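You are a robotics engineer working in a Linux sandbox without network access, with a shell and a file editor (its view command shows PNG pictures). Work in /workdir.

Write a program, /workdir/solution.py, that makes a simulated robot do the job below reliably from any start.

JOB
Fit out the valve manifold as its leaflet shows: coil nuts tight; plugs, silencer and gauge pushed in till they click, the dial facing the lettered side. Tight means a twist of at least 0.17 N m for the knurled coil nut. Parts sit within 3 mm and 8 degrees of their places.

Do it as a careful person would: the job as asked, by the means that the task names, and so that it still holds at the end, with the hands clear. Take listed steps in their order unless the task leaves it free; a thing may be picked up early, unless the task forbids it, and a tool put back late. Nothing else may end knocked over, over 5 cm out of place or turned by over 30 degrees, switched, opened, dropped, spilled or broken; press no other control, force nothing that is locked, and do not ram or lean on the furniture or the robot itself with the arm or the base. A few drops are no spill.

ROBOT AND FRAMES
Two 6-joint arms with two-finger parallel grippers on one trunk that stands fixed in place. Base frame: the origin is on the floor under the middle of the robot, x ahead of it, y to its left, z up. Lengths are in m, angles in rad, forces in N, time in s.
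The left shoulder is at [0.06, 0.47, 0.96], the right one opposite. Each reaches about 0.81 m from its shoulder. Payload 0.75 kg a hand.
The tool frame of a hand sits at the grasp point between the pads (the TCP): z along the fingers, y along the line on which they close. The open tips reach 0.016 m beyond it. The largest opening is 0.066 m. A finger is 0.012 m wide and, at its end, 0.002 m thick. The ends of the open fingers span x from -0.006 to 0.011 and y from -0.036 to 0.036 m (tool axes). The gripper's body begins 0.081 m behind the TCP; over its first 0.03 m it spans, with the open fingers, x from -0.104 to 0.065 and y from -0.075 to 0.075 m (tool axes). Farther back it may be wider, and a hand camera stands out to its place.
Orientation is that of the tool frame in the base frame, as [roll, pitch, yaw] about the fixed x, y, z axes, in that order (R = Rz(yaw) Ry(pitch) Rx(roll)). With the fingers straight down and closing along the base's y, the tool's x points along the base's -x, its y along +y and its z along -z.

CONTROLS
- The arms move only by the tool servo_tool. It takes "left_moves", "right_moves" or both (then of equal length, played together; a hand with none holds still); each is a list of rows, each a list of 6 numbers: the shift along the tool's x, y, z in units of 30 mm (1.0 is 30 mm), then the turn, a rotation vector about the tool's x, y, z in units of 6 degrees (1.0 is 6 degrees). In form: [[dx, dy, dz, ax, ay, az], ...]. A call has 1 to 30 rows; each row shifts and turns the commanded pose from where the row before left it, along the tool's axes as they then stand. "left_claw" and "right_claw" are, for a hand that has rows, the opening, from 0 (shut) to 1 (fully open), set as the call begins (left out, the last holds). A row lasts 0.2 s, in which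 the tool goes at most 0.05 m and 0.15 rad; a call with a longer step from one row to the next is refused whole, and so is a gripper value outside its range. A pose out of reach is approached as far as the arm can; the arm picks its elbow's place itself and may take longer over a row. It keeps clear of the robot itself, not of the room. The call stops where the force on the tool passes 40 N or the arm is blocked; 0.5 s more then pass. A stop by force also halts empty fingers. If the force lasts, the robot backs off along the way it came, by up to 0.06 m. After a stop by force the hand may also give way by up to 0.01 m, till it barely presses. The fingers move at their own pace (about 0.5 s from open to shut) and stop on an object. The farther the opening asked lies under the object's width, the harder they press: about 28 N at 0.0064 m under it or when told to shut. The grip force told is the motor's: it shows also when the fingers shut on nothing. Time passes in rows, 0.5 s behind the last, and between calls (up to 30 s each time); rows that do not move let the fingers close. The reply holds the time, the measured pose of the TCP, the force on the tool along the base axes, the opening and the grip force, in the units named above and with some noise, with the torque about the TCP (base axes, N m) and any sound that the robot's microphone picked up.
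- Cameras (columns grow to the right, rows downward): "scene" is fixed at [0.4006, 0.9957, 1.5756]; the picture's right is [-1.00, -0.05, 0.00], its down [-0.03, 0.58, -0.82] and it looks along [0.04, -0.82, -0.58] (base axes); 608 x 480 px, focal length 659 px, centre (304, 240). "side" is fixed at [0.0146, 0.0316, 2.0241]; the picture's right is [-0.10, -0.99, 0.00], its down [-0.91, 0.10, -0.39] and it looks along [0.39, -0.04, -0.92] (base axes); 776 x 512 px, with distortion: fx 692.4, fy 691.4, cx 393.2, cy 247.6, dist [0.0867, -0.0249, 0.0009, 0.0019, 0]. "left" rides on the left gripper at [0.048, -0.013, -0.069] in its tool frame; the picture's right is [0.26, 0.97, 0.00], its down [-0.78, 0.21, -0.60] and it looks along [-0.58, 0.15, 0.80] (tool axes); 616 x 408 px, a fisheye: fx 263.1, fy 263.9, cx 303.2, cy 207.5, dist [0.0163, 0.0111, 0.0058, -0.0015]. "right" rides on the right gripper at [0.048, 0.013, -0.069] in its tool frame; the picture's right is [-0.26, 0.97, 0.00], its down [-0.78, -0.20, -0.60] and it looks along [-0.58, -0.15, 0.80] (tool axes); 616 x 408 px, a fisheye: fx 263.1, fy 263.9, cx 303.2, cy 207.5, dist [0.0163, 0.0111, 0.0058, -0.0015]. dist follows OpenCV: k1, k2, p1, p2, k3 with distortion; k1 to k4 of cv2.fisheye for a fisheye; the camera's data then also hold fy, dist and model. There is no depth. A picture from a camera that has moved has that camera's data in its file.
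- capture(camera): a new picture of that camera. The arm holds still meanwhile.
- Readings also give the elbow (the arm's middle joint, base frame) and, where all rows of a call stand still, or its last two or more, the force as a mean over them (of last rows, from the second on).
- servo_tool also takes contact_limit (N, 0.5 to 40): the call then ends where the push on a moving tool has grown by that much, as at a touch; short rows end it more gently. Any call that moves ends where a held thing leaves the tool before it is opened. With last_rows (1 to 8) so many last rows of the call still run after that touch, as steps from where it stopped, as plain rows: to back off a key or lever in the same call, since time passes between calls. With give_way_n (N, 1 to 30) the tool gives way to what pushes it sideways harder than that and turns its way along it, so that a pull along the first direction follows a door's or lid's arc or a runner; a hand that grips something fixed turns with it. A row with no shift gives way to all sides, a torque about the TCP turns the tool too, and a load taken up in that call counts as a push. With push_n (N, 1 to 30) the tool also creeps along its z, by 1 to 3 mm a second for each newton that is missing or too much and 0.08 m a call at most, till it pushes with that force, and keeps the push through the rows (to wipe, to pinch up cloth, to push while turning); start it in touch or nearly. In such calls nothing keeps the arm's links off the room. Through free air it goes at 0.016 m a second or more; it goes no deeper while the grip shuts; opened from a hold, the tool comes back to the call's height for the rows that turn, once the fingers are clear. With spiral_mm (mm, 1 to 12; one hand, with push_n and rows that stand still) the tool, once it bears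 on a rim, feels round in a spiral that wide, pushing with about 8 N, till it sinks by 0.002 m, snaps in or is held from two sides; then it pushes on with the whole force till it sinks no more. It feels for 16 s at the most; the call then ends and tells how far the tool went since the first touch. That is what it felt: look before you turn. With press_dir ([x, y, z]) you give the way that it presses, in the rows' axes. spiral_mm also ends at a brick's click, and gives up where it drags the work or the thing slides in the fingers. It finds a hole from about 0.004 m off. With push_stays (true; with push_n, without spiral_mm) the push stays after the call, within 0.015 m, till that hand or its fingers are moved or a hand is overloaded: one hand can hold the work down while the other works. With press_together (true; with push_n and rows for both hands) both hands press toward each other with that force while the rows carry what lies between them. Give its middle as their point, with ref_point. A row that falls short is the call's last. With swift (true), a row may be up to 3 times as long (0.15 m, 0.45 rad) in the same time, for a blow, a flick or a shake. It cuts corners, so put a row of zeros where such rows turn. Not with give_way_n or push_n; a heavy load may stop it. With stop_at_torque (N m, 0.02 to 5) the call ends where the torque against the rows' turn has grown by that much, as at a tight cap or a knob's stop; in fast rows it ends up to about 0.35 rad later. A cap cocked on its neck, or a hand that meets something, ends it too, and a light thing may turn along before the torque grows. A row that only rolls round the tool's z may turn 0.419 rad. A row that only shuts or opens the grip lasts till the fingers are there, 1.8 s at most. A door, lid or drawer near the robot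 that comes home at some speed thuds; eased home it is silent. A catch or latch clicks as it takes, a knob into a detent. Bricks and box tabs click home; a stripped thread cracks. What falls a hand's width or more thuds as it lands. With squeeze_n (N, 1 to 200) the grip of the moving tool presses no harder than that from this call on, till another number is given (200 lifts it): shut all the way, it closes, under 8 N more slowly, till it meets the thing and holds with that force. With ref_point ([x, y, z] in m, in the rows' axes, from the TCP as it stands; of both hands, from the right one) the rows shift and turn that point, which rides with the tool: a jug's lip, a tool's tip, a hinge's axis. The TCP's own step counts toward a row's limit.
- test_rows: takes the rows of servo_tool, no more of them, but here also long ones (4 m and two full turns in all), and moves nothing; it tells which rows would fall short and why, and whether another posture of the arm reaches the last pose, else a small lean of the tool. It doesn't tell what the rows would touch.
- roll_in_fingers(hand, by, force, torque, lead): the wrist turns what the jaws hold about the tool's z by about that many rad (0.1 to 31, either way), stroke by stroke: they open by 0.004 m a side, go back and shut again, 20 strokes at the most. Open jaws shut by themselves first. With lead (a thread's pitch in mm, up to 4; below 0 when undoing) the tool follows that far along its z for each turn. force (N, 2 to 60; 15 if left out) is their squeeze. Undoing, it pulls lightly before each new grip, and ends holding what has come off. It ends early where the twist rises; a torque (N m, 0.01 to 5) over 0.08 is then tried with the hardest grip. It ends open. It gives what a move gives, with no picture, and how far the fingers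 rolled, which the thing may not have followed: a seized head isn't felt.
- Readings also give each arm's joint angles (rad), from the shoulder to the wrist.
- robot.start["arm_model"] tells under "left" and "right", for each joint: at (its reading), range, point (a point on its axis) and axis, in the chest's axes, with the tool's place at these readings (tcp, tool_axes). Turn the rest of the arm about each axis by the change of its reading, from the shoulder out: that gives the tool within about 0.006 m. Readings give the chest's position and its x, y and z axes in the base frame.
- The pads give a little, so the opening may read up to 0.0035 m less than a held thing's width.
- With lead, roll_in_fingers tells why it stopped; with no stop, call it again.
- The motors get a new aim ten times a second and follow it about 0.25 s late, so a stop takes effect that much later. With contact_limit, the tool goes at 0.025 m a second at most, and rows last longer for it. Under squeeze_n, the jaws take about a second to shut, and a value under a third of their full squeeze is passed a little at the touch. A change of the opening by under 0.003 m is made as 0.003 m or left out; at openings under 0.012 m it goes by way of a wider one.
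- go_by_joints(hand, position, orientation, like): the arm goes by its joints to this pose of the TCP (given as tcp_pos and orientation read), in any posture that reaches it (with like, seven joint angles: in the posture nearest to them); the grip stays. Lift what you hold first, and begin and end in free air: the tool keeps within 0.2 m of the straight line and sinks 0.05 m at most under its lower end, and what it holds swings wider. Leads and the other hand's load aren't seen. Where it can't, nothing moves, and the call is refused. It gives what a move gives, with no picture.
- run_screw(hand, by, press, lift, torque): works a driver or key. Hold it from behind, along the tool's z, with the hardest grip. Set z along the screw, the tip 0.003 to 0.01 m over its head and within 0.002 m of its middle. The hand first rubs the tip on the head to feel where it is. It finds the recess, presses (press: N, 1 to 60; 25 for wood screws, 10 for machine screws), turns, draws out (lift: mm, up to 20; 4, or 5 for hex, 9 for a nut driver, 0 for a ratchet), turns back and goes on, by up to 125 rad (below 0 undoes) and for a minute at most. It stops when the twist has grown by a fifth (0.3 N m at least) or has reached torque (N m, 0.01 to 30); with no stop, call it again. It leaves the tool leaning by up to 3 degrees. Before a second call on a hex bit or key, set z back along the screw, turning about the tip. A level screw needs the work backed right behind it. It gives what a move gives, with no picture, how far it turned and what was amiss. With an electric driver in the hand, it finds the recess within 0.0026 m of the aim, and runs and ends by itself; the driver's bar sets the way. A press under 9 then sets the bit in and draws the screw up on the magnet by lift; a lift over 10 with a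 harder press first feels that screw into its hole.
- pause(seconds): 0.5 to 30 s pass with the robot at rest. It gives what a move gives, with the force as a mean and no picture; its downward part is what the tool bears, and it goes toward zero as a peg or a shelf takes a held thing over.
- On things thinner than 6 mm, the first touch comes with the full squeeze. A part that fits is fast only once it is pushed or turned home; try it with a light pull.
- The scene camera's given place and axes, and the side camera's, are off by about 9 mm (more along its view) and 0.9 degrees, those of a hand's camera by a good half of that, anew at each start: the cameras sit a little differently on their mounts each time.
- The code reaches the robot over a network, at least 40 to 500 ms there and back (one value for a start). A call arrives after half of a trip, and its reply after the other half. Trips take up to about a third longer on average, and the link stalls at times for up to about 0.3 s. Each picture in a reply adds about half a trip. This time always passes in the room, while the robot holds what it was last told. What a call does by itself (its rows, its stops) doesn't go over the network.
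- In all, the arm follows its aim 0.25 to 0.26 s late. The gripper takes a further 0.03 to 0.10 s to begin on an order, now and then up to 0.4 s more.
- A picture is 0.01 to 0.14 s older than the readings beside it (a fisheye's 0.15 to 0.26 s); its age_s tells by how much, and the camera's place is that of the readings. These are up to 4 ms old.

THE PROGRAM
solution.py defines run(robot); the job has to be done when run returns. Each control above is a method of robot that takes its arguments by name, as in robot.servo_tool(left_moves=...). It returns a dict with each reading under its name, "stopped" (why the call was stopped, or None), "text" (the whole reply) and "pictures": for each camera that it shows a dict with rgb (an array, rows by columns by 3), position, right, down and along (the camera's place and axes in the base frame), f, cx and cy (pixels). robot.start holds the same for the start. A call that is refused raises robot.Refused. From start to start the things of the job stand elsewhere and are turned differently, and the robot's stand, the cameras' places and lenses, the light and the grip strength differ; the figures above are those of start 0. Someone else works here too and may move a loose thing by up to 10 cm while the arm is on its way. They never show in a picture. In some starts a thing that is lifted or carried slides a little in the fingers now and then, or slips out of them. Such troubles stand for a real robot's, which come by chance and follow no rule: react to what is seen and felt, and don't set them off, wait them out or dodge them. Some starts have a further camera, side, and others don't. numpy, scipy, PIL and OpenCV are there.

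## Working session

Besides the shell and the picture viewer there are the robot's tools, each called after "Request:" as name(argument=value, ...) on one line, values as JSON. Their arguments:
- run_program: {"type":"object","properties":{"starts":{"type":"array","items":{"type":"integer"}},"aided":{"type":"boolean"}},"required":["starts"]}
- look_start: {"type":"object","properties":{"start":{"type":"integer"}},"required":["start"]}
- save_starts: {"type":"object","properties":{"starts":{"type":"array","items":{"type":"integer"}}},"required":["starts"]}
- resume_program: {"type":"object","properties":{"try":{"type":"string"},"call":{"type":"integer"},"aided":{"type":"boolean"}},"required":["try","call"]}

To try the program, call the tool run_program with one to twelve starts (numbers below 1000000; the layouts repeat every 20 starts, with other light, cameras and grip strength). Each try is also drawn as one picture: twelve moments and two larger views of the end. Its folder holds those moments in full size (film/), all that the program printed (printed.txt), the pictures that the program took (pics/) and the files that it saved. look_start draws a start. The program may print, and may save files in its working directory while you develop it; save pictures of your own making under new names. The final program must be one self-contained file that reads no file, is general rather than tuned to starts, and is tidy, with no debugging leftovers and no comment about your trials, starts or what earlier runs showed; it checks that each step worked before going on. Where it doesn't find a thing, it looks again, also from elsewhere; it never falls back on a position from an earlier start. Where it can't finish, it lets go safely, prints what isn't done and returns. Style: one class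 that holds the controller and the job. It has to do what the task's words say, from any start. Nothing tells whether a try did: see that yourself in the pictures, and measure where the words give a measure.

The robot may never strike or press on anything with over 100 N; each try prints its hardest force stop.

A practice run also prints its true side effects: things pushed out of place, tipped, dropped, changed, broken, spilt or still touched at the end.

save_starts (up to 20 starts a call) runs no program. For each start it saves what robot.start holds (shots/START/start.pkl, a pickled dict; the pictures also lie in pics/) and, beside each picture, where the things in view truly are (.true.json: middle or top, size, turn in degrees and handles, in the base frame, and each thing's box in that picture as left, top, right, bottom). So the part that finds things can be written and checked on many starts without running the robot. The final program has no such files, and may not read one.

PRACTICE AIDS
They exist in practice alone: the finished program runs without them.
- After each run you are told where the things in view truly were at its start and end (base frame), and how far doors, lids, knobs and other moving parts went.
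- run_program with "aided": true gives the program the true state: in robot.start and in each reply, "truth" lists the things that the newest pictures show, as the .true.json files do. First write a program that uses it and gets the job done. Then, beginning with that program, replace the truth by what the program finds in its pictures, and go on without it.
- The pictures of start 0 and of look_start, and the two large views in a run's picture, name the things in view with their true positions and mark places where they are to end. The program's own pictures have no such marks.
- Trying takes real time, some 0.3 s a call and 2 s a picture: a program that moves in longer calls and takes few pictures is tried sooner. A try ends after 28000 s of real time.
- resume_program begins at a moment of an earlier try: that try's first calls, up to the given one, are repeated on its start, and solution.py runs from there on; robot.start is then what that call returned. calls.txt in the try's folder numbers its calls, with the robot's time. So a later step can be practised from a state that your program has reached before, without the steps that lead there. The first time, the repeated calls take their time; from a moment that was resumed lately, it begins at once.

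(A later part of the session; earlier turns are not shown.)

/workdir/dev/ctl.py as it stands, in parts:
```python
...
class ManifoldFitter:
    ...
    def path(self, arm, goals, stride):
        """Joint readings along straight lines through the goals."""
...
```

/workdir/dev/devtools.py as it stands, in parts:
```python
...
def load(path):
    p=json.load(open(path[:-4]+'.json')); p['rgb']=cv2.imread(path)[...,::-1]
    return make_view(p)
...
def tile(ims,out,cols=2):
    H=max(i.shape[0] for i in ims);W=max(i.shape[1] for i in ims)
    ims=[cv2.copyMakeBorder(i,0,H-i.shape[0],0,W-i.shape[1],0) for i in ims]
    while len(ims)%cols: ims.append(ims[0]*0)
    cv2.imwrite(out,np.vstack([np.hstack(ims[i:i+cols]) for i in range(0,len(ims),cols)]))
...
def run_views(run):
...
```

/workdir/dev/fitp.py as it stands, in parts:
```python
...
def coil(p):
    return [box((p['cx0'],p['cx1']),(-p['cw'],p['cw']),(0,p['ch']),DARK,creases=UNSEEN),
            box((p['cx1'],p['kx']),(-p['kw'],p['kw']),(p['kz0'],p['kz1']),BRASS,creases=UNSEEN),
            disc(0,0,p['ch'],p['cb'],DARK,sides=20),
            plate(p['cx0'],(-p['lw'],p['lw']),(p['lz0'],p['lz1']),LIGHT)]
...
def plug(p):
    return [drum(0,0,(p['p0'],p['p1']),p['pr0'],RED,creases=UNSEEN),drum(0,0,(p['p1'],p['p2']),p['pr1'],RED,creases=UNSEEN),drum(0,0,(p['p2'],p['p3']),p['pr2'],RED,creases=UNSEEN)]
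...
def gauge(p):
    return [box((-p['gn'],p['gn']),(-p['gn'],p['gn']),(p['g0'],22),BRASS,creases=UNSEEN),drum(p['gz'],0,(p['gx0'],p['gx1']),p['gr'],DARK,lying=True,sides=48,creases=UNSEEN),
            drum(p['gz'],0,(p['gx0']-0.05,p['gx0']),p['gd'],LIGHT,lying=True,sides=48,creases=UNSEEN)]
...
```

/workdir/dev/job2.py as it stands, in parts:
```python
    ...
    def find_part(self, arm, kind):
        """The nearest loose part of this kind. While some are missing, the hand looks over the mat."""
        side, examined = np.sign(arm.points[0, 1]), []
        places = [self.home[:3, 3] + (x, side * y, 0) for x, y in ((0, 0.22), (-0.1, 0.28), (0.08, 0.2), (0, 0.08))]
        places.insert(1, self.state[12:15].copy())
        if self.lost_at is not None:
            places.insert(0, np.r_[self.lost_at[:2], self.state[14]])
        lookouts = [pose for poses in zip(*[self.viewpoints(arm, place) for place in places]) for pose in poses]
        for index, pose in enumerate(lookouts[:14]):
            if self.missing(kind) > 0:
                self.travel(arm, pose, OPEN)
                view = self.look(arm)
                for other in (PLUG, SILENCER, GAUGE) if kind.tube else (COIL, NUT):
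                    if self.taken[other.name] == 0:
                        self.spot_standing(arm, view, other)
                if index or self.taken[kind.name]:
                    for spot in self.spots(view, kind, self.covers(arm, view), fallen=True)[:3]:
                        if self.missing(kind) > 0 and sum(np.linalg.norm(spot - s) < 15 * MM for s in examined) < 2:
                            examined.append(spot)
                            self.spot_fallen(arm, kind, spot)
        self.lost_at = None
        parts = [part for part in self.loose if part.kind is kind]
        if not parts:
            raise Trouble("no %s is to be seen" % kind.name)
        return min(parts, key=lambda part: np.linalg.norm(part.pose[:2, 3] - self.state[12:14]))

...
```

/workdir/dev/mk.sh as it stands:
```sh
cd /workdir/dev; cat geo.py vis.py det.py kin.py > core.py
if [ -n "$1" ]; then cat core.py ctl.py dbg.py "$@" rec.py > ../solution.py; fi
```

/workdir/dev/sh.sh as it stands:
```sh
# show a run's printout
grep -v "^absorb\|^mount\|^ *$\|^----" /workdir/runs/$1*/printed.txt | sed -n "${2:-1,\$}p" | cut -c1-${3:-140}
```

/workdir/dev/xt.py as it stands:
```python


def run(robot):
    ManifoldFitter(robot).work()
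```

```bash
cd /workdir/dev; sed -i 's/                    if self.taken\[other.name\] == 0:/                    if other.tube or not self.taken[other.name]:/' job2.py; sh mk.sh job1.py job2.py xt.py
cat > sum.sh <<'E'
# short summary of a run
grep -h "^plan\|SEATED\|CHECKPOINT\|^coil.*:\|^plug.*:\|^silencer.*:\|^gauge.*:\|Error\|Trouble\|not done\|pick miss\|heard" /workdir/runs/$1*/printed.txt | sed 's/^ \(#[0-9]*\[[0-9]*\]\).*heard/ \1 heard/' | cut -c1-${2:-100}
E
```

```text
(no output)
```

Request:
run_program(starts=[27])

```text
start 27: the program ran to its end; ended at 1181 s after 428 calls; force stops 0; side effects: none; picture: runs/028_start27/film.png
truly, at the start (base frame, m): solenoid coil middle [0.572, 0.267, 0.766], turned -20.0 degrees; solenoid coil middle [0.577, 0.193, 0.766], turned -98.0 degrees; solenoid coil middle [0.571, 0.121, 0.766], turned -170.0 degrees; knurled coil nut middle [0.49, 0.26, 0.755], turned -90.0 degrees; knurled coil nut middle [0.49, 0.194, 0.755], turned -90.0 degrees; knurled coil nut middle [0.49, 0.128, 0.755], turned -90.0 degrees; pressure gauge middle [0.59, -0.21, 0.787], turned -90.0 degrees; blanking plug middle [0.52, -0.21, 0.772], turned -90.0 degrees; blanking plug middle [0.52, -0.29, 0.772], turned -90.0 degrees; bronze silencer middle [0.59, -0.29, 0.78], turned -90.0 degrees; valve kit board middle [0.52, -0.03, 0.754], turned -90.0 degrees; valve manifold middle [0.55, -0.03, 0.79], turned -90.0 degrees
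truly, at the end (base frame, m): solenoid coil middle [0.431, 0.164, 0.806], turned -90.0 degrees; solenoid coil middle [0.43, 0.108, 0.806], turned -88.0 degrees; solenoid coil middle [0.431, 0.052, 0.806], turned 92.0 degrees; knurled coil nut middle [0.424, 0.108, 0.832], turned -109.0 degrees; knurled coil nut middle [0.389, 0.138, 0.795], turned -41.0 degrees; knurled coil nut middle [0.424, 0.052, 0.832], turned 23.0 degrees; pressure gauge middle [0.589, -0.209, 0.787], turned -90.0 degrees; blanking plug middle [0.519, -0.209, 0.772], turned -90.0 degrees; blanking plug middle [0.519, -0.289, 0.772], turned -90.0 degrees; bronze silencer middle [0.589, -0.289, 0.78], turned -90.0 degrees; valve manifold middle [0.402, 0.108, 0.79], turned -90.0 degrees; valve kit board middle [0.519, -0.029, 0.754], turned -90.0 degrees; sliding jaw middle [0.61, 0.478, 0.751], turned 92.0 degrees; towel middle [0.796, 0.195, 0.759], its own corners [[0.779, 0.186, 0.741], [0.737, 0.111, 0.752], [0.846, 0.11, 0.741], [0.881, 0.313, 0.741]], 25% lying open
itter(robot).work()
    ~~~~~~~~~~~~~~~~~~~~~~~~~~^^
  File "solution.py", line 1536, in work
    self.fill(left, self.seats[:6], upright((0.405, 0.11, self.state[14]), 0))
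    ~~~~~~~~~^^^^^^^^^^^^^^^^^^^^^^^^^^^^^^^^^^^^^^^^^^^^^^^^^^^^^^^^^^^^^^^^^
  File "solution.py", line 1502, in fill
    raise Trouble("the %s isn't in place" % seat.name)
<run_path>.Trouble: the coil nut 3 isn't in place

------------------------------------------------------------------------------------------------------------------------------------------------------------------------------------------------------------------------------------------------------------------------------------------------------------------------------------------------------------------------------------------------------------------------------------------------------------------------------------------------------------------------------------------------------------------------------------------------------------------------------------------------------------------------------------------------------------------------------------------------------------------------------------------------------------------------------------------------------------------------------------------------------------------------------------------------------------------------------------------------------------------------------------------------------------------------------------------------------------------------------------------------------------------------------------------------------------------------------------------------------------------------------------------------------------------------------------------------------------------------------------------------------------------------------------------------------------------------------------------------------------------------------------------------------------------------------------------------------------------------------------------------------------------------------------------------------------------------------------------------------------------------------------------------------------------------------------------------------------------------------------------------------------------------------------------------------------------------------------------------------------------------------------------------------------------------------------------------------------------------------------------------------------------------------------
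```

```bash
cd /workdir/dev; sh sum.sh 028 | uniq -c | head -70
```

```text
      1 CHECKPOINT a call 20 clock 8580
      1 CHECKPOINT L call 55 clock 8699
      1 plan True 16.69 [-0.    0.    0.03  0.    2.79  0.  ] [0.57 0.13 0.74]
      1    pick miss [ 3.31 -1.43  4.01  0.24  0.71 -0.32]
      1 coil 1: the coil slipped out of the fingers
      1 SEATED coil 1 [ 0.09 -0.12  0.54 -0.84  0.31 21.04]
      1 SEATED coil 1 [ -0.1   -0.01 -11.33   0.01  -0.79 -11.64]
      1 SEATED coil 1 [ -0.06   0.2  -12.08  -0.6   -0.72 -30.73]
      1 plan True 5.97 [0.   0.   0.03 0.   3.14 0.  ] [0.53 0.16 0.75]
      1    pick miss [-0.32  3.59  7.86 -1.29 -0.77  0.01]
      1 coil 1: the fingers didn't get round the coil
      1 plan True 5.86 [0.   0.   0.03 0.   3.14 0.  ] [0.53 0.17 0.75]
      1    pick miss [-0.83  2.47  1.73 -0.53 -0.56 -0.32]
      1 SEATED coil 1 [-0.48 -0.07  1.21  0.28 -0.57  0.49]
      1 CHECKPOINT coil1 call 99 clock 8824
      1 plan True 4.1 [0.   0.   0.03 0.   3.14 0.  ] [0.57 0.2  0.75]
      1 coil 2: the coil isn't where it was
      1 plan True 23.3 [-0.01  0.    0.03  0.    2.62 -0.  ] [0.6  0.1  0.75]
      1    pick miss [ 1.11  2.66  0.27 -0.81  0.33  0.08]
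      1 SEATED coil 2 [-0.31  0.02  0.04  0.51  0.03  0.99]
      1 CHECKPOINT coil2 call 124 clock 8902
      1 plan True 5.2 [ 0.   -0.    0.03  0.    3.14  0.  ] [0.57 0.26 0.75]
      1    pick miss [-0.02  3.64  2.89 -0.49  0.11 -0.12]
      1 SEATED coil 3 [-0.07  0.15  1.14  0.56 -0.17 -0.43]
      1 CHECKPOINT coil3 call 140 clock 8952
      1 plan True 7.06 [ 0.   -0.    0.02  0.    3.14  0.  ] [0.49 0.13 0.74]
      1    pick miss [-1.63 -0.82  0.51  0.28 -0.75 -0.19]
      1 SEATED coil nut 1 [ 0.25 -0.46  0.71  0.9   0.38  1.76]
      1 CHECKPOINT coilnut1 call 200 clock 9130
      1 plan True 6.41 [-0.    0.    0.02  0.    3.14  0.  ] [0.49 0.2  0.75]
      1    pick miss [-1.88 -0.85 -1.46 -0.42 -0.12 -0.13]
      1 coil nut 2: the coil nut slipped out of the fingers
      1 plan True 6.65 [ 0.   -0.    0.02  0.    3.14  0.  ] [0.49 0.2  0.75]
      1    pick miss [-1.85 -1.85  0.38 -0.11 -0.28 -0.2 ]
      1 coil nut 2: the coil nut isn't on its thread
      1 SEATED coil nut 2 [ 0.34  0.46  9.29 -0.54  0.39 -0.27]
      1 SEATED coil nut 2 [ 0.3   0.58 -2.02 -0.7   0.12  0.52]
      1 SEATED coil nut 2 [-0.3   2.06 -2.63 -3.05  0.47 -1.46]
      1 plan True 4.65 [0.   0.   0.02 0.   3.14 0.  ] [0.49 0.26 0.75]
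      1    pick miss [ 0.46  0.27  0.46  0.06 -0.23 -0.02]
      1 coil nut 2: the left arm was stopped: stopped in row 1 (left hand): the held thing left the tool; th
      1 SEATED coil nut 2 [ 0.4   0.12  6.91 -0.23 -0.02 -5.62]
      1 plan True 4.67 [0.   0.   0.02 0.   3.14 0.  ] [0.43 0.11 0.83]
      1    pick miss [ 0.2   0.23 -2.28  0.02  0.02  0.12]
      1 SEATED coil nut 2 [ 0.39 -0.16  0.66  0.53  0.52  4.28]
      1 CHECKPOINT coilnut2 call 364 clock 9560
      4 coil nut 3: the coil nut lies where the hand can't take it
      1 plan False 36.53 [-0.01 -0.    0.02  0.    2.44  0.  ] [0.39 0.14 0.78]
      1    pick miss [ 1.28 -0.4   1.09  0.14 -0.09  0.17]
      1 coil nut 3: the coil nut isn't where it was
      5 coil nut 3: the coil nut lies where the hand can't take it
      1     raise Trouble("the %s isn't in place" % seat.name)
      1 <run_path>.Trouble: the coil nut 3 isn't in place
```

```bash
cd /workdir/dev; sh sh.sh 028 '1,$' 135 | sed -n '/^plan True 16.69/,/^plan True 5.97/p' | grep -v "^spot\|held change"; echo; sh sh.sh 028 '1,$' 135 | sed -n '/^plan True 6.65/,/isn.t on its thread/p' | grep -v "^spot\|held change\|^fit"
```

```text
plan True 16.69 [-0.    0.    0.03  0.    2.79  0.  ] [0.57 0.13 0.74]
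 #58[144] l servo 13 claw=0.66 p [568.7 135.4 810. ] F [ 3 -2  4] w 43.7 g 0 Tz -0.06 
fit012 coil sup 1.0 0.95 168 [572.47 130.59 747.1 ] [  0.14   0.33 -80.03]
 #60[147] l servo 8  p [569.9 135.6 774.5] F [ 4 -2  4] w 43.7 g 0 Tz -0.04 
fit013 coil sup 0.88 0.91 163 [572.24 130.24 747.48] [ -0.03   0.12 -80.22]
   pick miss [ 3.31 -1.43  4.01  0.24  0.71 -0.32]
 #62[150] l servo 4 claw=0.00 p [569.7 135.8 773.6] F [-3  3  6] w 29.4 g 33 Tz -0.04 
 #63[152] l servo 5  p [568.5 136.3 812.6] F [ 0  0 -7] w 31.1 g 0 Tz 0.05 
 #64[158] l servo 23  p [417.1  53.5 879.2] F [-2  3 -1] w 0.0 g 26 Tz -0.09 stopped in row 23 (left hand): the held thing left the too
coil 1: the coil slipped out of the fingers
 #65[159] l servo 2 claw=0.24 p [417.1  53.6 879.2] F [ 2 -1  0] w 16.1 g 0 Tz -0.03 
 #66[161] l servo 5  p [418.3  52.8 927.1] F [ 1  0 -5] w 16.1 g 0 Tz -0.05 
fit014 manifold sup 0.87  774 [405.87 108.95 746.41] [0.25 0.33 0.03]
fit015 seated coil sup 0.03 0.08 145 [428.81  51.09 786.78] [-0.67  0.57 21.14]
SEATED coil 1 [ 0.09 -0.12  0.54 -0.84  0.31 21.04]
 #68[166] l servo 10 claw=1.00 p [355.1 157.6 900.9] F [ 6 -9 -2] w 66.1 g 0 Tz 0.00 
fit016 manifold sup 0.83  1019 [405.32 106.47 746.28] [0.16 0.13 0.1 ]
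fit017 seated coil sup 0.06 0.25 92 [427.15  50.56 775.48] [  0.14  -0.64 -11.53]
SEATED coil 1 [ -0.1   -0.01 -11.33   0.01  -0.79 -11.64]
 #70[172] l servo 10 claw=1.00 p [325.3 116.4 920.3] F [-2  9 -1] w 66.1 g 0 Tz -0.08 
fit018 manifold sup 0.9  1111 [406.   106.29 746.64] [ 0.02 -0.03  0.1 ]
fit019 seated coil sup 0.05 0.3 73 [427.95  50.57 775.08] [ -0.58  -0.73 -30.62]
SEATED coil 1 [ -0.06   0.2  -12.08  -0.6   -0.72 -30.73]
 #72[177] l servo 10 claw=1.00 p [357.5 121.8 937. ] F [-7  8 -3] w 66.1 g 0 Tz -0.03 
 #74[185] l servo 11 claw=1.00 p [528.6 167.2 838.3] F [ 3 -2  3] w 66.1 g 0 Tz 0.01 
fit020 coil sup 0.84 0.99 155 [530.87 164.92 747.07] [ 0.97  0.22 85.53]
plan True 5.97 [0.   0.   0.03 0.   3.14 0.  ] [0.53 0.16 0.75]

plan True 6.65 [ 0.   -0.    0.02  0.    3.14  0.  ] [0.49 0.2  0.75]
 #214[532] l servo 30 claw=0.58 p [486.7 199.3 794.4] F [ 2 -1  3] w 38.1 g 0 Tz -0.04 
 #216[535] l servo 7  p [484.9 199.1 767.9] F [ 1 -1  3] w 38.1 g 0 Tz -0.01 
   pick miss [-1.85 -1.85  0.38 -0.11 -0.28 -0.2 ]
 #218[538] l servo 4 claw=0.00 p [484.7 199.8 766.6] F [ 0 -1  4] w 22.0 g 33 Tz 0.09 
 #219[540] l servo 5  p [483.5 201.  807. ] F [ 1  0 -6] w 22.0 g 33 Tz -0.04 
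 #220[545] l servo 22  p [428.5 106.  871.7] F [ 2 -2  4] w 22.0 g 33 Tz -0.02 
   line [-0.55  0.91 28.85]
 #222[548] l servo 3  p [429.3 105.5 863.7] F [ 2 -2  4] w 22.0 g 33 Tz 0.03 
   at [ 0.47  0.36 20.82]
   line [ 0.22  0.51 21.25]
 #224[551] l servo 3  p [428.  104.5 859.3] F [ 1 -1  3] w 22.0 g 33 Tz 0.01 
   at [-1.14 -0.59 16.82]
 #225[553] l servo 5  p [429.  105.3 851.5] F [-4  2 13] w 22.4 g 33 Tz -0.01 
   at [-0.07  0.16  8.93]
 #226[556] l servo 8 stop_at_torque=0.15 p [426.4 107.4 848.3] F [-5  3 15] w 22.0 g 33 Tz 0.10 
 #227[563] l servo 25  p [428.5 105.6 851.2] F [-3  1 -7] w 22.0 g 33 Tz -0.07 
   at [-0.49  0.55  8.67]
 #228[564] l servo 3  p [432.6 103.3 849.6] F [-8  7  6] w 22.0 g 33 Tz -0.03 
   at [ 3.82 -1.95  7.08]
 #229[566] l servo 2 claw=0.58 p [432.3 104.4 845.9] F [-6  5  2] w 38.1 g 0 Tz -0.01 
 #230[568] l servo 8  p [433.5 103.9 844.7] F [-1  0  2] w 38.1 g 0 Tz 0.03 
 #231[570] l servo 2  p [429.1 107.1 843.5] F [ 2 -1  2] w 38.1 g 0 Tz -0.06 
 #232[571] l servo 2 claw=0.00 p [428.  106.9 842.8] F [-2  3  0] w 22.0 g 33 Tz -0.06 
 #233[575] l servo 15 stop_at_torque=0.15 p [427.7 106.8 843. ] F [ 1 -3  0] w 22.0 g 33 Tz 0.08 
 #234[576] l servo 2 claw=0.58 p [427.9 106.9 843. ] F [-3  5 -1] w 38.1 g 0 Tz -0.03 
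 #235[580] l servo 15  p [428.2 106.9 843.7] F [-2  4 -1] w 38.1 g 0 Tz -0.01 
 #236[582] l servo 2 claw=0.00 p [427.1 105.8 843.6] F [-1  2  0] w 19.6 g 33 Tz 0.00 
coil nut 2: the coil nut isn't on its thread
```

```bash
cd /workdir/dev; cat > /tmp/h.py <<'E'
import sys; sys.path.insert(0,'/workdir/dev')
from devtools import *
V=run_views('028'); ims=[]
print([(k,v.meta['i']) for k,v in enumerate(V)][10:60])
for i in (75,99,140,200):
    v=[v for v in V if v.meta['i']==i][0]
    im=cv2.resize(np.clip(v.rgb[...,::-1]*1.3,0,255).astype(np.uint8)[20:300,120:520],None,fx=2.2,fy=2.2,interpolation=cv2.INTER_CUBIC)
    ims.append(cv2.rotate(im,cv2.ROTATE_180))
tile(ims,'/tmp/m.png')
E
python3 /tmp/h.py
```

```text
[(10, 54), (11, 57), (12, 59), (13, 61), (14, 67), (15, 69), (16, 71), (17, 73), (18, 75), (19, 77), (20, 79), (21, 83), (22, 85), (23, 89), (24, 91), (25, 93), (26, 99), (27, 101), (28, 105), (29, 107), (30, 109), (31, 111), (32, 115), (33, 117), (34, 124), (35, 126), (36, 128), (37, 132), (38, 134), (39, 140), (40, 143), (41, 145), (42, 149), (43, 151), (44, 200), (45, 203), (46, 205), (47, 211), (48, 213), (49, 215), (50, 217), (51, 221), (52, 223), (53, 239), (54, 241), (55, 243), (56, 245), (57, 247), (58, 249), (59, 251)]
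```

View /tmp/m.png

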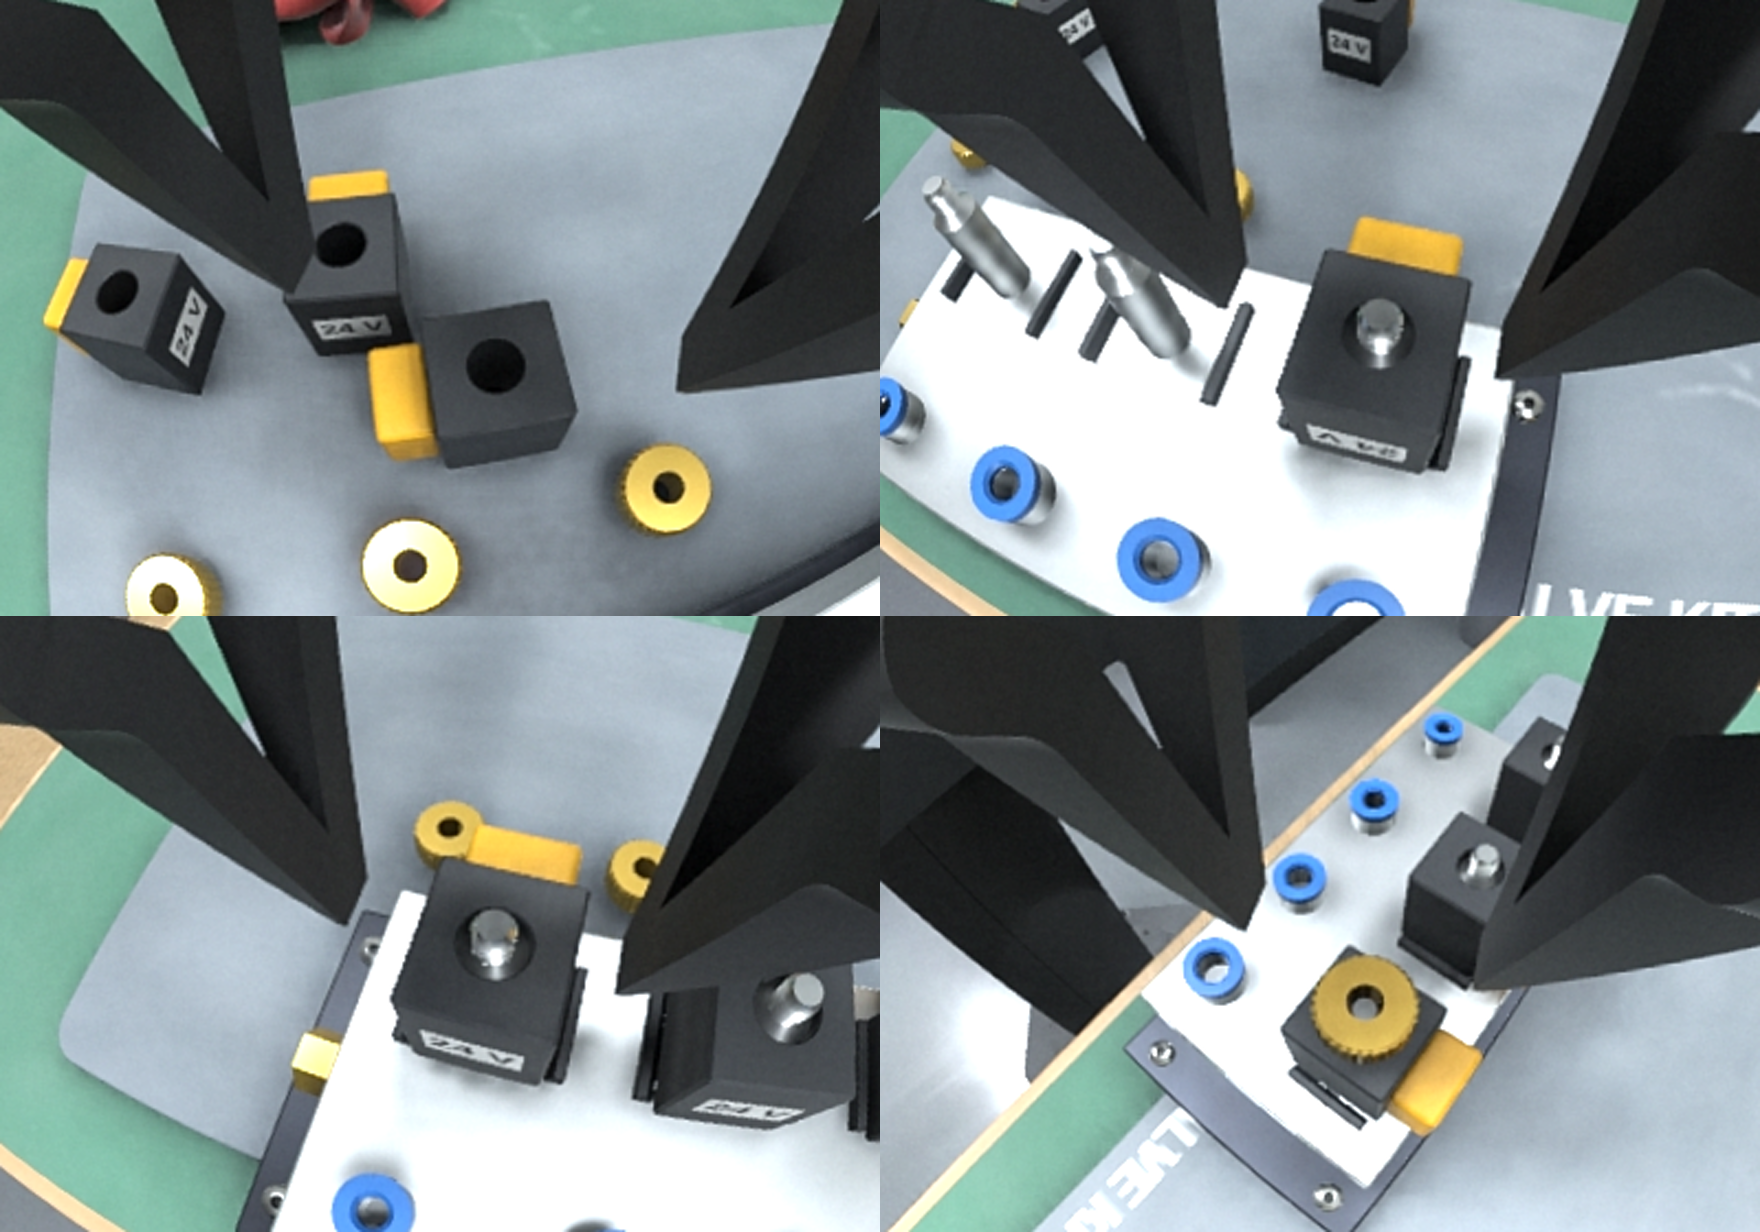

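```bash
cd /workdir/runs; python3 - <<'E'
import pickle,glob,numpy as np
for d in sorted(glob.glob('0*')):
    try: log=pickle.load(open(d+'/log.pkl','rb'))
    except Exception: continue
    for i,(n,kw,o) in enumerate(log):
        if n=='servo_tool' and o.get('stopped') and 'left the tool' in o['stopped']:
            a='left' if 'left_moves' in kw else 'right'
            print(d,i,o['stopped'][:18],'of',len(kw[a+'_moves']),'heard',o.get('heard'))
            for j in range(max(i-3,1),i+1):
                n2,k2,o2=log[j]
                if n2=='servo_tool': print('     ',j,'t %.1f'%o2['time'],len(k2.get(a+'_moves',[])),np.round(o2[a+'_tcp_pos'],3),o2[a+'_gripper_width'],o2[a+'_gripper_force'],o2.get('heard') or '')
E
```

```text
Traceback (most recent call last):
  File "<stdin>", line 5, in <module>
ValueError: too many values to unpack (expected 3)
```

```bash
cd /workdir/runs; python3 - <<'E'
import pickle,glob,numpy as np
for d in sorted(glob.glob('0*')):
    try: log=pickle.load(open(d+'/log.pkl','rb')); assert len(log[0])==3
    except Exception: continue
    for i,(n,kw,o) in enumerate(log):
        if n=='servo_tool' and o.get('stopped') and 'left the tool' in o['stopped']:
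            a='left' if 'left_moves' in kw else 'right'
            print(d,i,o['stopped'][:18],'of',len(kw[a+'_moves']),'heard',o.get('heard'))
            for j in range(max(i-2,1),i+1):
                n2,k2,o2=log[j]
                if n2=='servo_tool': print('     ',j,'t %.1f'%o2['time'],len(k2.get(a+'_moves',[])),np.round(o2[a+'_tcp_pos'],3),o2[a+'_gripper_width'],o2[a+'_gripper_force'],o2.get('heard') or '')
E
```

```text
007_start2 37 stopped in row 4 ( of 4 heard None
      35 t 62.3 2 [ 0.569 -0.032  0.814] 0.0129 32.9 
      37 t 65.2 4 [ 0.544 -0.042  0.809] 0.0 22.3 
010_start2 27 stopped in row 4 ( of 5 heard None
      25 t 45.3 5 [ 0.468 -0.04   0.809] 0.0585 33.0 
      26 t 47.0 5 [ 0.459 -0.04   0.809] 0.0585 33.0 
      27 t 48.8 5 [ 0.424 -0.019  0.804] 0.0 25.7 
011_start6 22 stopped in row 4 ( of 4 heard None
      20 t 43.4 4 [ 0.44  -0.053  0.808] 0.0586 33.3 
      21 t 45.1 4 [ 0.41  -0.052  0.808] 0.0586 32.4 
      22 t 47.4 4 [ 0.352 -0.04   0.803] 0.0 26.1 
011_start6 34 stopped in row 4 ( of 4 heard None
      32 t 65.3 2 [ 0.412 -0.052  0.809] 0.0586 32.8 
      33 t 67.2 4 [ 0.385 -0.057  0.81 ] 0.0586 33.0 
      34 t 69.5 4 [ 0.347 -0.045  0.805] 0.0 24.6 
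017_start6 11 stopped in row 6 ( of 17 heard None
      9 t 151.9 4 [0.57  0.261 0.782] 0.0294 33.1 
      10 t 154.0 5 [0.568 0.261 0.818] 0.0294 32.6 
      11 t 156.4 17 [0.544 0.222 0.893] 0.0 25.7 
018_start6 44 stopped in row 5 ( of 5 heard None
      42 t 219.8 2 [0.569 0.133 0.785] 0.0432 0.0 
      43 t 221.8 4 [0.568 0.133 0.786] 0.0294 33.3 
      44 t 224.5 5 [0.567 0.133 0.826] 0.0 24.8 
026_start23 162 stopped in row 5 ( of 5 heard None
      161 t 355.1 4 [0.488 0.195 0.767] 0.0222 33.8 
      162 t 357.4 5 [0.487 0.196 0.806] 0.0 25.9 
026_start23 236 stopped in row 11  of 13 heard None
      234 t 498.6 2 [0.427 0.012 0.848] 0.0222 32.8 
      235 t 499.6 15 [0.428 0.009 0.849] 0.0216 33.0 
      236 t 502.8 13 [0.42  0.002 0.85 ] 0.0 23.7 
026_start23 282 stopped in row 4 ( of 15 heard None
      280 t 600.0 1 [0.424 0.018 0.862] 0.0381 0.0 
      281 t 601.3 2 [0.423 0.018 0.862] 0.0225 33.3 
      282 t 603.1 15 [0.423 0.018 0.86 ] 0.0 25.5 
028_start27 64 stopped in row 23  of 23 heard None
      62 t 149.9 4 [0.565 0.131 0.772] 0.0294 33.3 
      63 t 151.9 5 [0.564 0.132 0.811] 0.0311 0.4 
      64 t 157.8 23 [0.415 0.049 0.883] 0.0 25.8 
028_start27 207 stopped in row 5 ( of 5 heard None
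      206 t 504.4 4 [0.488 0.194 0.768] 0.022 32.9 
      207 t 506.9 5 [0.488 0.194 0.809] 0.0 24.9 
028_start27 313 stopped in row 1 ( of 1 heard None
      311 t 734.8 2 [0.426 0.106 0.842] 0.0378 0.0 
      312 t 737.6 6 [0.425 0.105 0.84 ] 0.0403 13.7 
      313 t 739.4 1 [0.425 0.106 0.848] 0.0381 0.0 
```

```bash
cd /workdir/dev; sh sh.sh 028 '1,$' 135 | grep -v "held change" | sed -n '/^ #309/,/^ #316/p;/CHECKPOINT coilnut2/,$p' | grep "^fit\|^plan\|^coil\| #3[01]" | head -40; ls ../runs/028*/fit*.jpg | tail -14 | tr '\n' ' '
```

```text
 #309[731] l servo 15 stop_at_torque=0.21 p [427.1 107.2 840.6] F [ 2 -2  0] w 21.7 g 33 Tz 0.16 
 #310[733] l servo 13 stop_at_torque=0.15 p [427.3 107.1 840.6] F [0 0 0] w 21.7 g 33 Tz -0.21 stopped in row 5 (left hand): the torque
 #311[735] l servo 2 claw=0.58 p [427.3 106.9 840.9] F [-1  1  0] w 37.8 g 0 Tz -0.06 
 #312[738] l servo 6  p [426.9 105.5 839.8] F [ 0 -2  1] w 40.3 g 14 Tz -0.24 
 #313[739] l servo 1  p [426.7 106.9 847.7] F [-7  7 -2] w 38.1 g 0 Tz 0.00 stopped in row 1 (left hand): the held thing left the tool;
coil nut 2: the left arm was stopped: stopped in row 1 (left hand): the held thing left the tool; the commanded pose is now the measure
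 #314[741] l servo 2 claw=0.82 p [427.5 106.5 847.4] F [ 4 -3  1] w 53.9 g 0 Tz -0.01 
 #315[743] l servo 5  p [427.3 107.  893.3] F [ 0  0 -6] w 53.9 g 0 Tz -0.01 
fit088 manifold sup 0.73  572 [405.4  107.93 747.09] [ 0.14 -0.35  0.02]
fit089 seated coil nut sup 0.87 0.99 134 [427.27 107.87 831.37] [-0.07 -0.36 -5.59]
plan True 4.67 [0.   0.   0.02 0.   3.14 0.  ] [0.43 0.11 0.83]
 #317[756] l servo 26 claw=0.58 p [428.  106.1 883.3] F [ 2 -1  4] w 38.1 g 0 Tz 0.00 
fit090 coil nut sup 0.78 0.98 133 [426.88 107.01 833.67] [ -0.27  -0.13 -34.8 ]
 #319[759] l servo 8  p [426.6 107.5 855. ] F [ 2 -2  4] w 38.1 g 0 Tz 0.07 
fit091 coil nut sup 0.8 0.99 134 [426.59 107.11 833.12] [ -0.18   0.04 -35.42]
fit092 manifold sup 0.74  525 [405.54 108.2  746.78] [ 0.03 -0.33  0.15]
fit093 seated coil nut sup 0.85 0.93 134 [427.45 108.07 824.81] [0.55 0.2  4.43]
fit094 coil nut sup 0.9 0.95 102 [394.11 136.61 781.88] [-0.77 -1.56 -1.61]
fit094 coil nut sup 0.9 0.95 102 [394.11 136.61 781.88] [-0.77 -1.56 -1.61]
coil nut 3: the coil nut lies where the hand can't take it
coil nut 3: the coil nut lies where the hand can't take it
fit095 coil nut sup 0.89 1.0 99 [394.22 136.93 781.95] [1.1  0.55 0.8 ]
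fit095 coil nut sup 0.89 1.0 99 [394.22 136.93 781.95] [1.1  0.55 0.8 ]
coil nut 3: the coil nut lies where the hand can't take it
coil nut 3: the coil nut lies where the hand can't take it
fit096 coil nut sup 0.87 0.98 97 [393.61 136.74 782.69] [ 0.53 -1.36  0.84]
fit096 coil nut sup 0.87 0.98 97 [393.61 136.74 782.69] [ 0.53 -1.36  0.84]
coil nut 3: the coil nut lies where the hand can't take it
coil nut 3: the coil nut lies where the hand can't take it
fit097 coil nut sup 0.87 0.95 98 [393.96 136.99 782.13] [ 0.63 -2.18 -3.72]
fit097 coil nut sup 0.87 0.95 98 [393.96 136.99 782.13] [ 0.63 -2.18 -3.72]
coil nut 3: the coil nut lies where the hand can't take it
coil nut 3: the coil nut lies where the hand can't take it
fit098 coil nut sup 0.89 0.99 107 [394.92 135.92 783.55] [-1.2   0.01  1.63]
fit098 coil nut sup 0.89 0.99 107 [394.92 135.92 783.55] [-1.2   0.01  1.63]
plan False 36.53 [-0.01 -0.    0.02  0.    2.44  0.  ] [0.39 0.14 0.78]
plan False 36.53 [-0.01 -0.    0.02  0.    2.44  0.  ] [0.39 0.14 0.78]
fit099 coil nut sup 0.68 0.96 91 [392.86 137.21 785.19] [-1.19  0.24 31.65]
fit099 coil nut sup 0.68 0.96 91 [392.86 137.21 785.19] [-1.19  0.24 31.65]
fit100 coil nut sup 0.53 0.94 81 [395.97 138.71 786.19] [-1.28  0.46 31.63]
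../runs/028_start27/fit092.jpg ../runs/028_start27/fit093.jpg ../runs/028_start27/fit094.jpg ../runs/028_start27/fit095.jpg ../runs/028_start27/fit096.jpg ../runs/028_start27/fit097.jpg ../runs/028_start27/fit098.jpg ../runs/028_start27/fit099.jpg ../runs/028_start27/fit100.jpg ../runs/028_start27/fit101.jpg ../runs/028_start27/fit102.jpg ../runs/028_start27/fit103.jpg ../runs/028_start27/fit104.jpg ../runs/028_start27/fit105.jpg 
```

```bash
cd /workdir/dev; sh sh.sh 028 '1,$' 135 | sed -n '/^plan True 4.65/,/^ #309/p' | grep "^ #\|   at" | sed 's/servo//; s/stop_at_torque/sat/' | cut -c1-90 | tail -42 | head -42; cd ../runs/028*; python3 - <<'E'
import cv2,numpy as np
ims=[cv2.imread('fit%03d.jpg'%i)[150:750,200:1000] for i in (94,98,99,100)]
cv2.imwrite('/tmp/m.png',np.vstack([np.hstack(ims[:2]),np.hstack(ims[2:])]))
E
```

```text
 #278[673] l  15 claw=0.58 p [492.4 263.8 792.9] F [ 2 -1  3] w 37.8 g 0 Tz 0.01 
 #280[676] l  7  p [492.  261.  767.4] F [ 2 -2  3] w 37.8 g 0 Tz -0.02 
 #282[679] l  4 claw=0.00 p [491.4 261.2 766.9] F [-6  3  4] w 23.8 g 33 Tz 0.01 
 #283[681] l  5  p [491.6 261.2 806.5] F [-1  0 -7] w 23.8 g 33 Tz -0.03 
 #284[684] l  13  p [429.7 110.2 874.1] F [-2  2  3] w 23.8 g 33 Tz -0.01 
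 #286[687] l  4  p [426.6 106.8 867.6] F [ 2 -2  3] w 23.8 g 33 Tz -0.03 
   at [ 0.79 -1.3  22.68]
 #288[690] l  3  p [426.5 106.5 867. ] F [-9 10  3] w 23.8 g 33 Tz -0.01 
   at [ 1.03 -1.78 21.65]
 #290[693] l  4  p [427.4 106.  866.9] F [-4  5  9] w 23.8 g 33 Tz -0.07 
   at [ 2.29 -2.59 20.69]
 #292[696] l  4  p [423.5 109.3 852.2] F [-1  0  6] w 22.0 g 33 Tz -0.05 
   at [-2.72  1.48  6.45]
 #294[699] l  4  p [422.5 112.7 849.3] F [  9 -10  -2] w 22.0 g 33 Tz 0.11 
   at [-1.26  2.37  7.21]
 #296[702] l  3  p [424.1 109.7 849.5] F [-10  11  -1] w 22.0 g 33 Tz -0.01 
   at [-1.11  0.56  8.96]
 #297[703] l  3  p [425.  108.9 847.3] F [-1  0 17] w 22.0 g 33 Tz 0.03 
   at [-0.09 -0.34  6.71]
 #298[706] l  8 sat=0.15 p [428.5 106.6 845.4] F [ 1 -1  4] w 22.0 g 32 Tz 0.05 
 #299[712] l  25  p [423.9 108.8 847.8] F [  3  -3 -14] w 22.0 g 33 Tz -0.05 
   at [-1.35 -0.32  7.24]
 #300[713] l  3  p [425.  109.1 847.1] F [ 8 -8 13] w 22.0 g 33 Tz 0.04 
   at [-0.09 -0.13  6.6 ]
 #301[715] l  2 claw=0.58 p [422.6 111.6 843.2] F [1 0 3] w 38.1 g 0 Tz 0.00 
 #302[718] l  8  p [421.6 111.1 840.3] F [-6  5  1] w 38.1 g 0 Tz -0.06 
 #303[719] l  3  p [426.9 107.1 840.6] F [-10  10   2] w 38.1 g 0 Tz 0.02 
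 #304[720] l  2 claw=0.00 p [427.1 106.9 840.7] F [ 6 -8  4] w 21.3 g 33 Tz -0.04 
 #305[722] l  15 sat=0.15 p [427.  106.8 840.7] F [-4  4  2] w 21.3 g 33 Tz -0.13 stopped 
 #306[723] l  2 claw=0.58 p [427.  106.7 840.9] F [-1  2 -1] w 38.5 g 0 Tz -0.06 
 #307[725] l  2  p [427.1 107.2 840.6] F [-2  4  1] w 38.5 g 0 Tz 0.01 
 #308[726] l  2 claw=0.00 p [426.9 107.  840.8] F [-6  5  0] w 21.7 g 33 Tz -0.02 
 #309[731] l  15 sat=0.21 p [427.1 107.2 840.6] F [ 2 -2  0] w 21.7 g 33 Tz 0.16 
```

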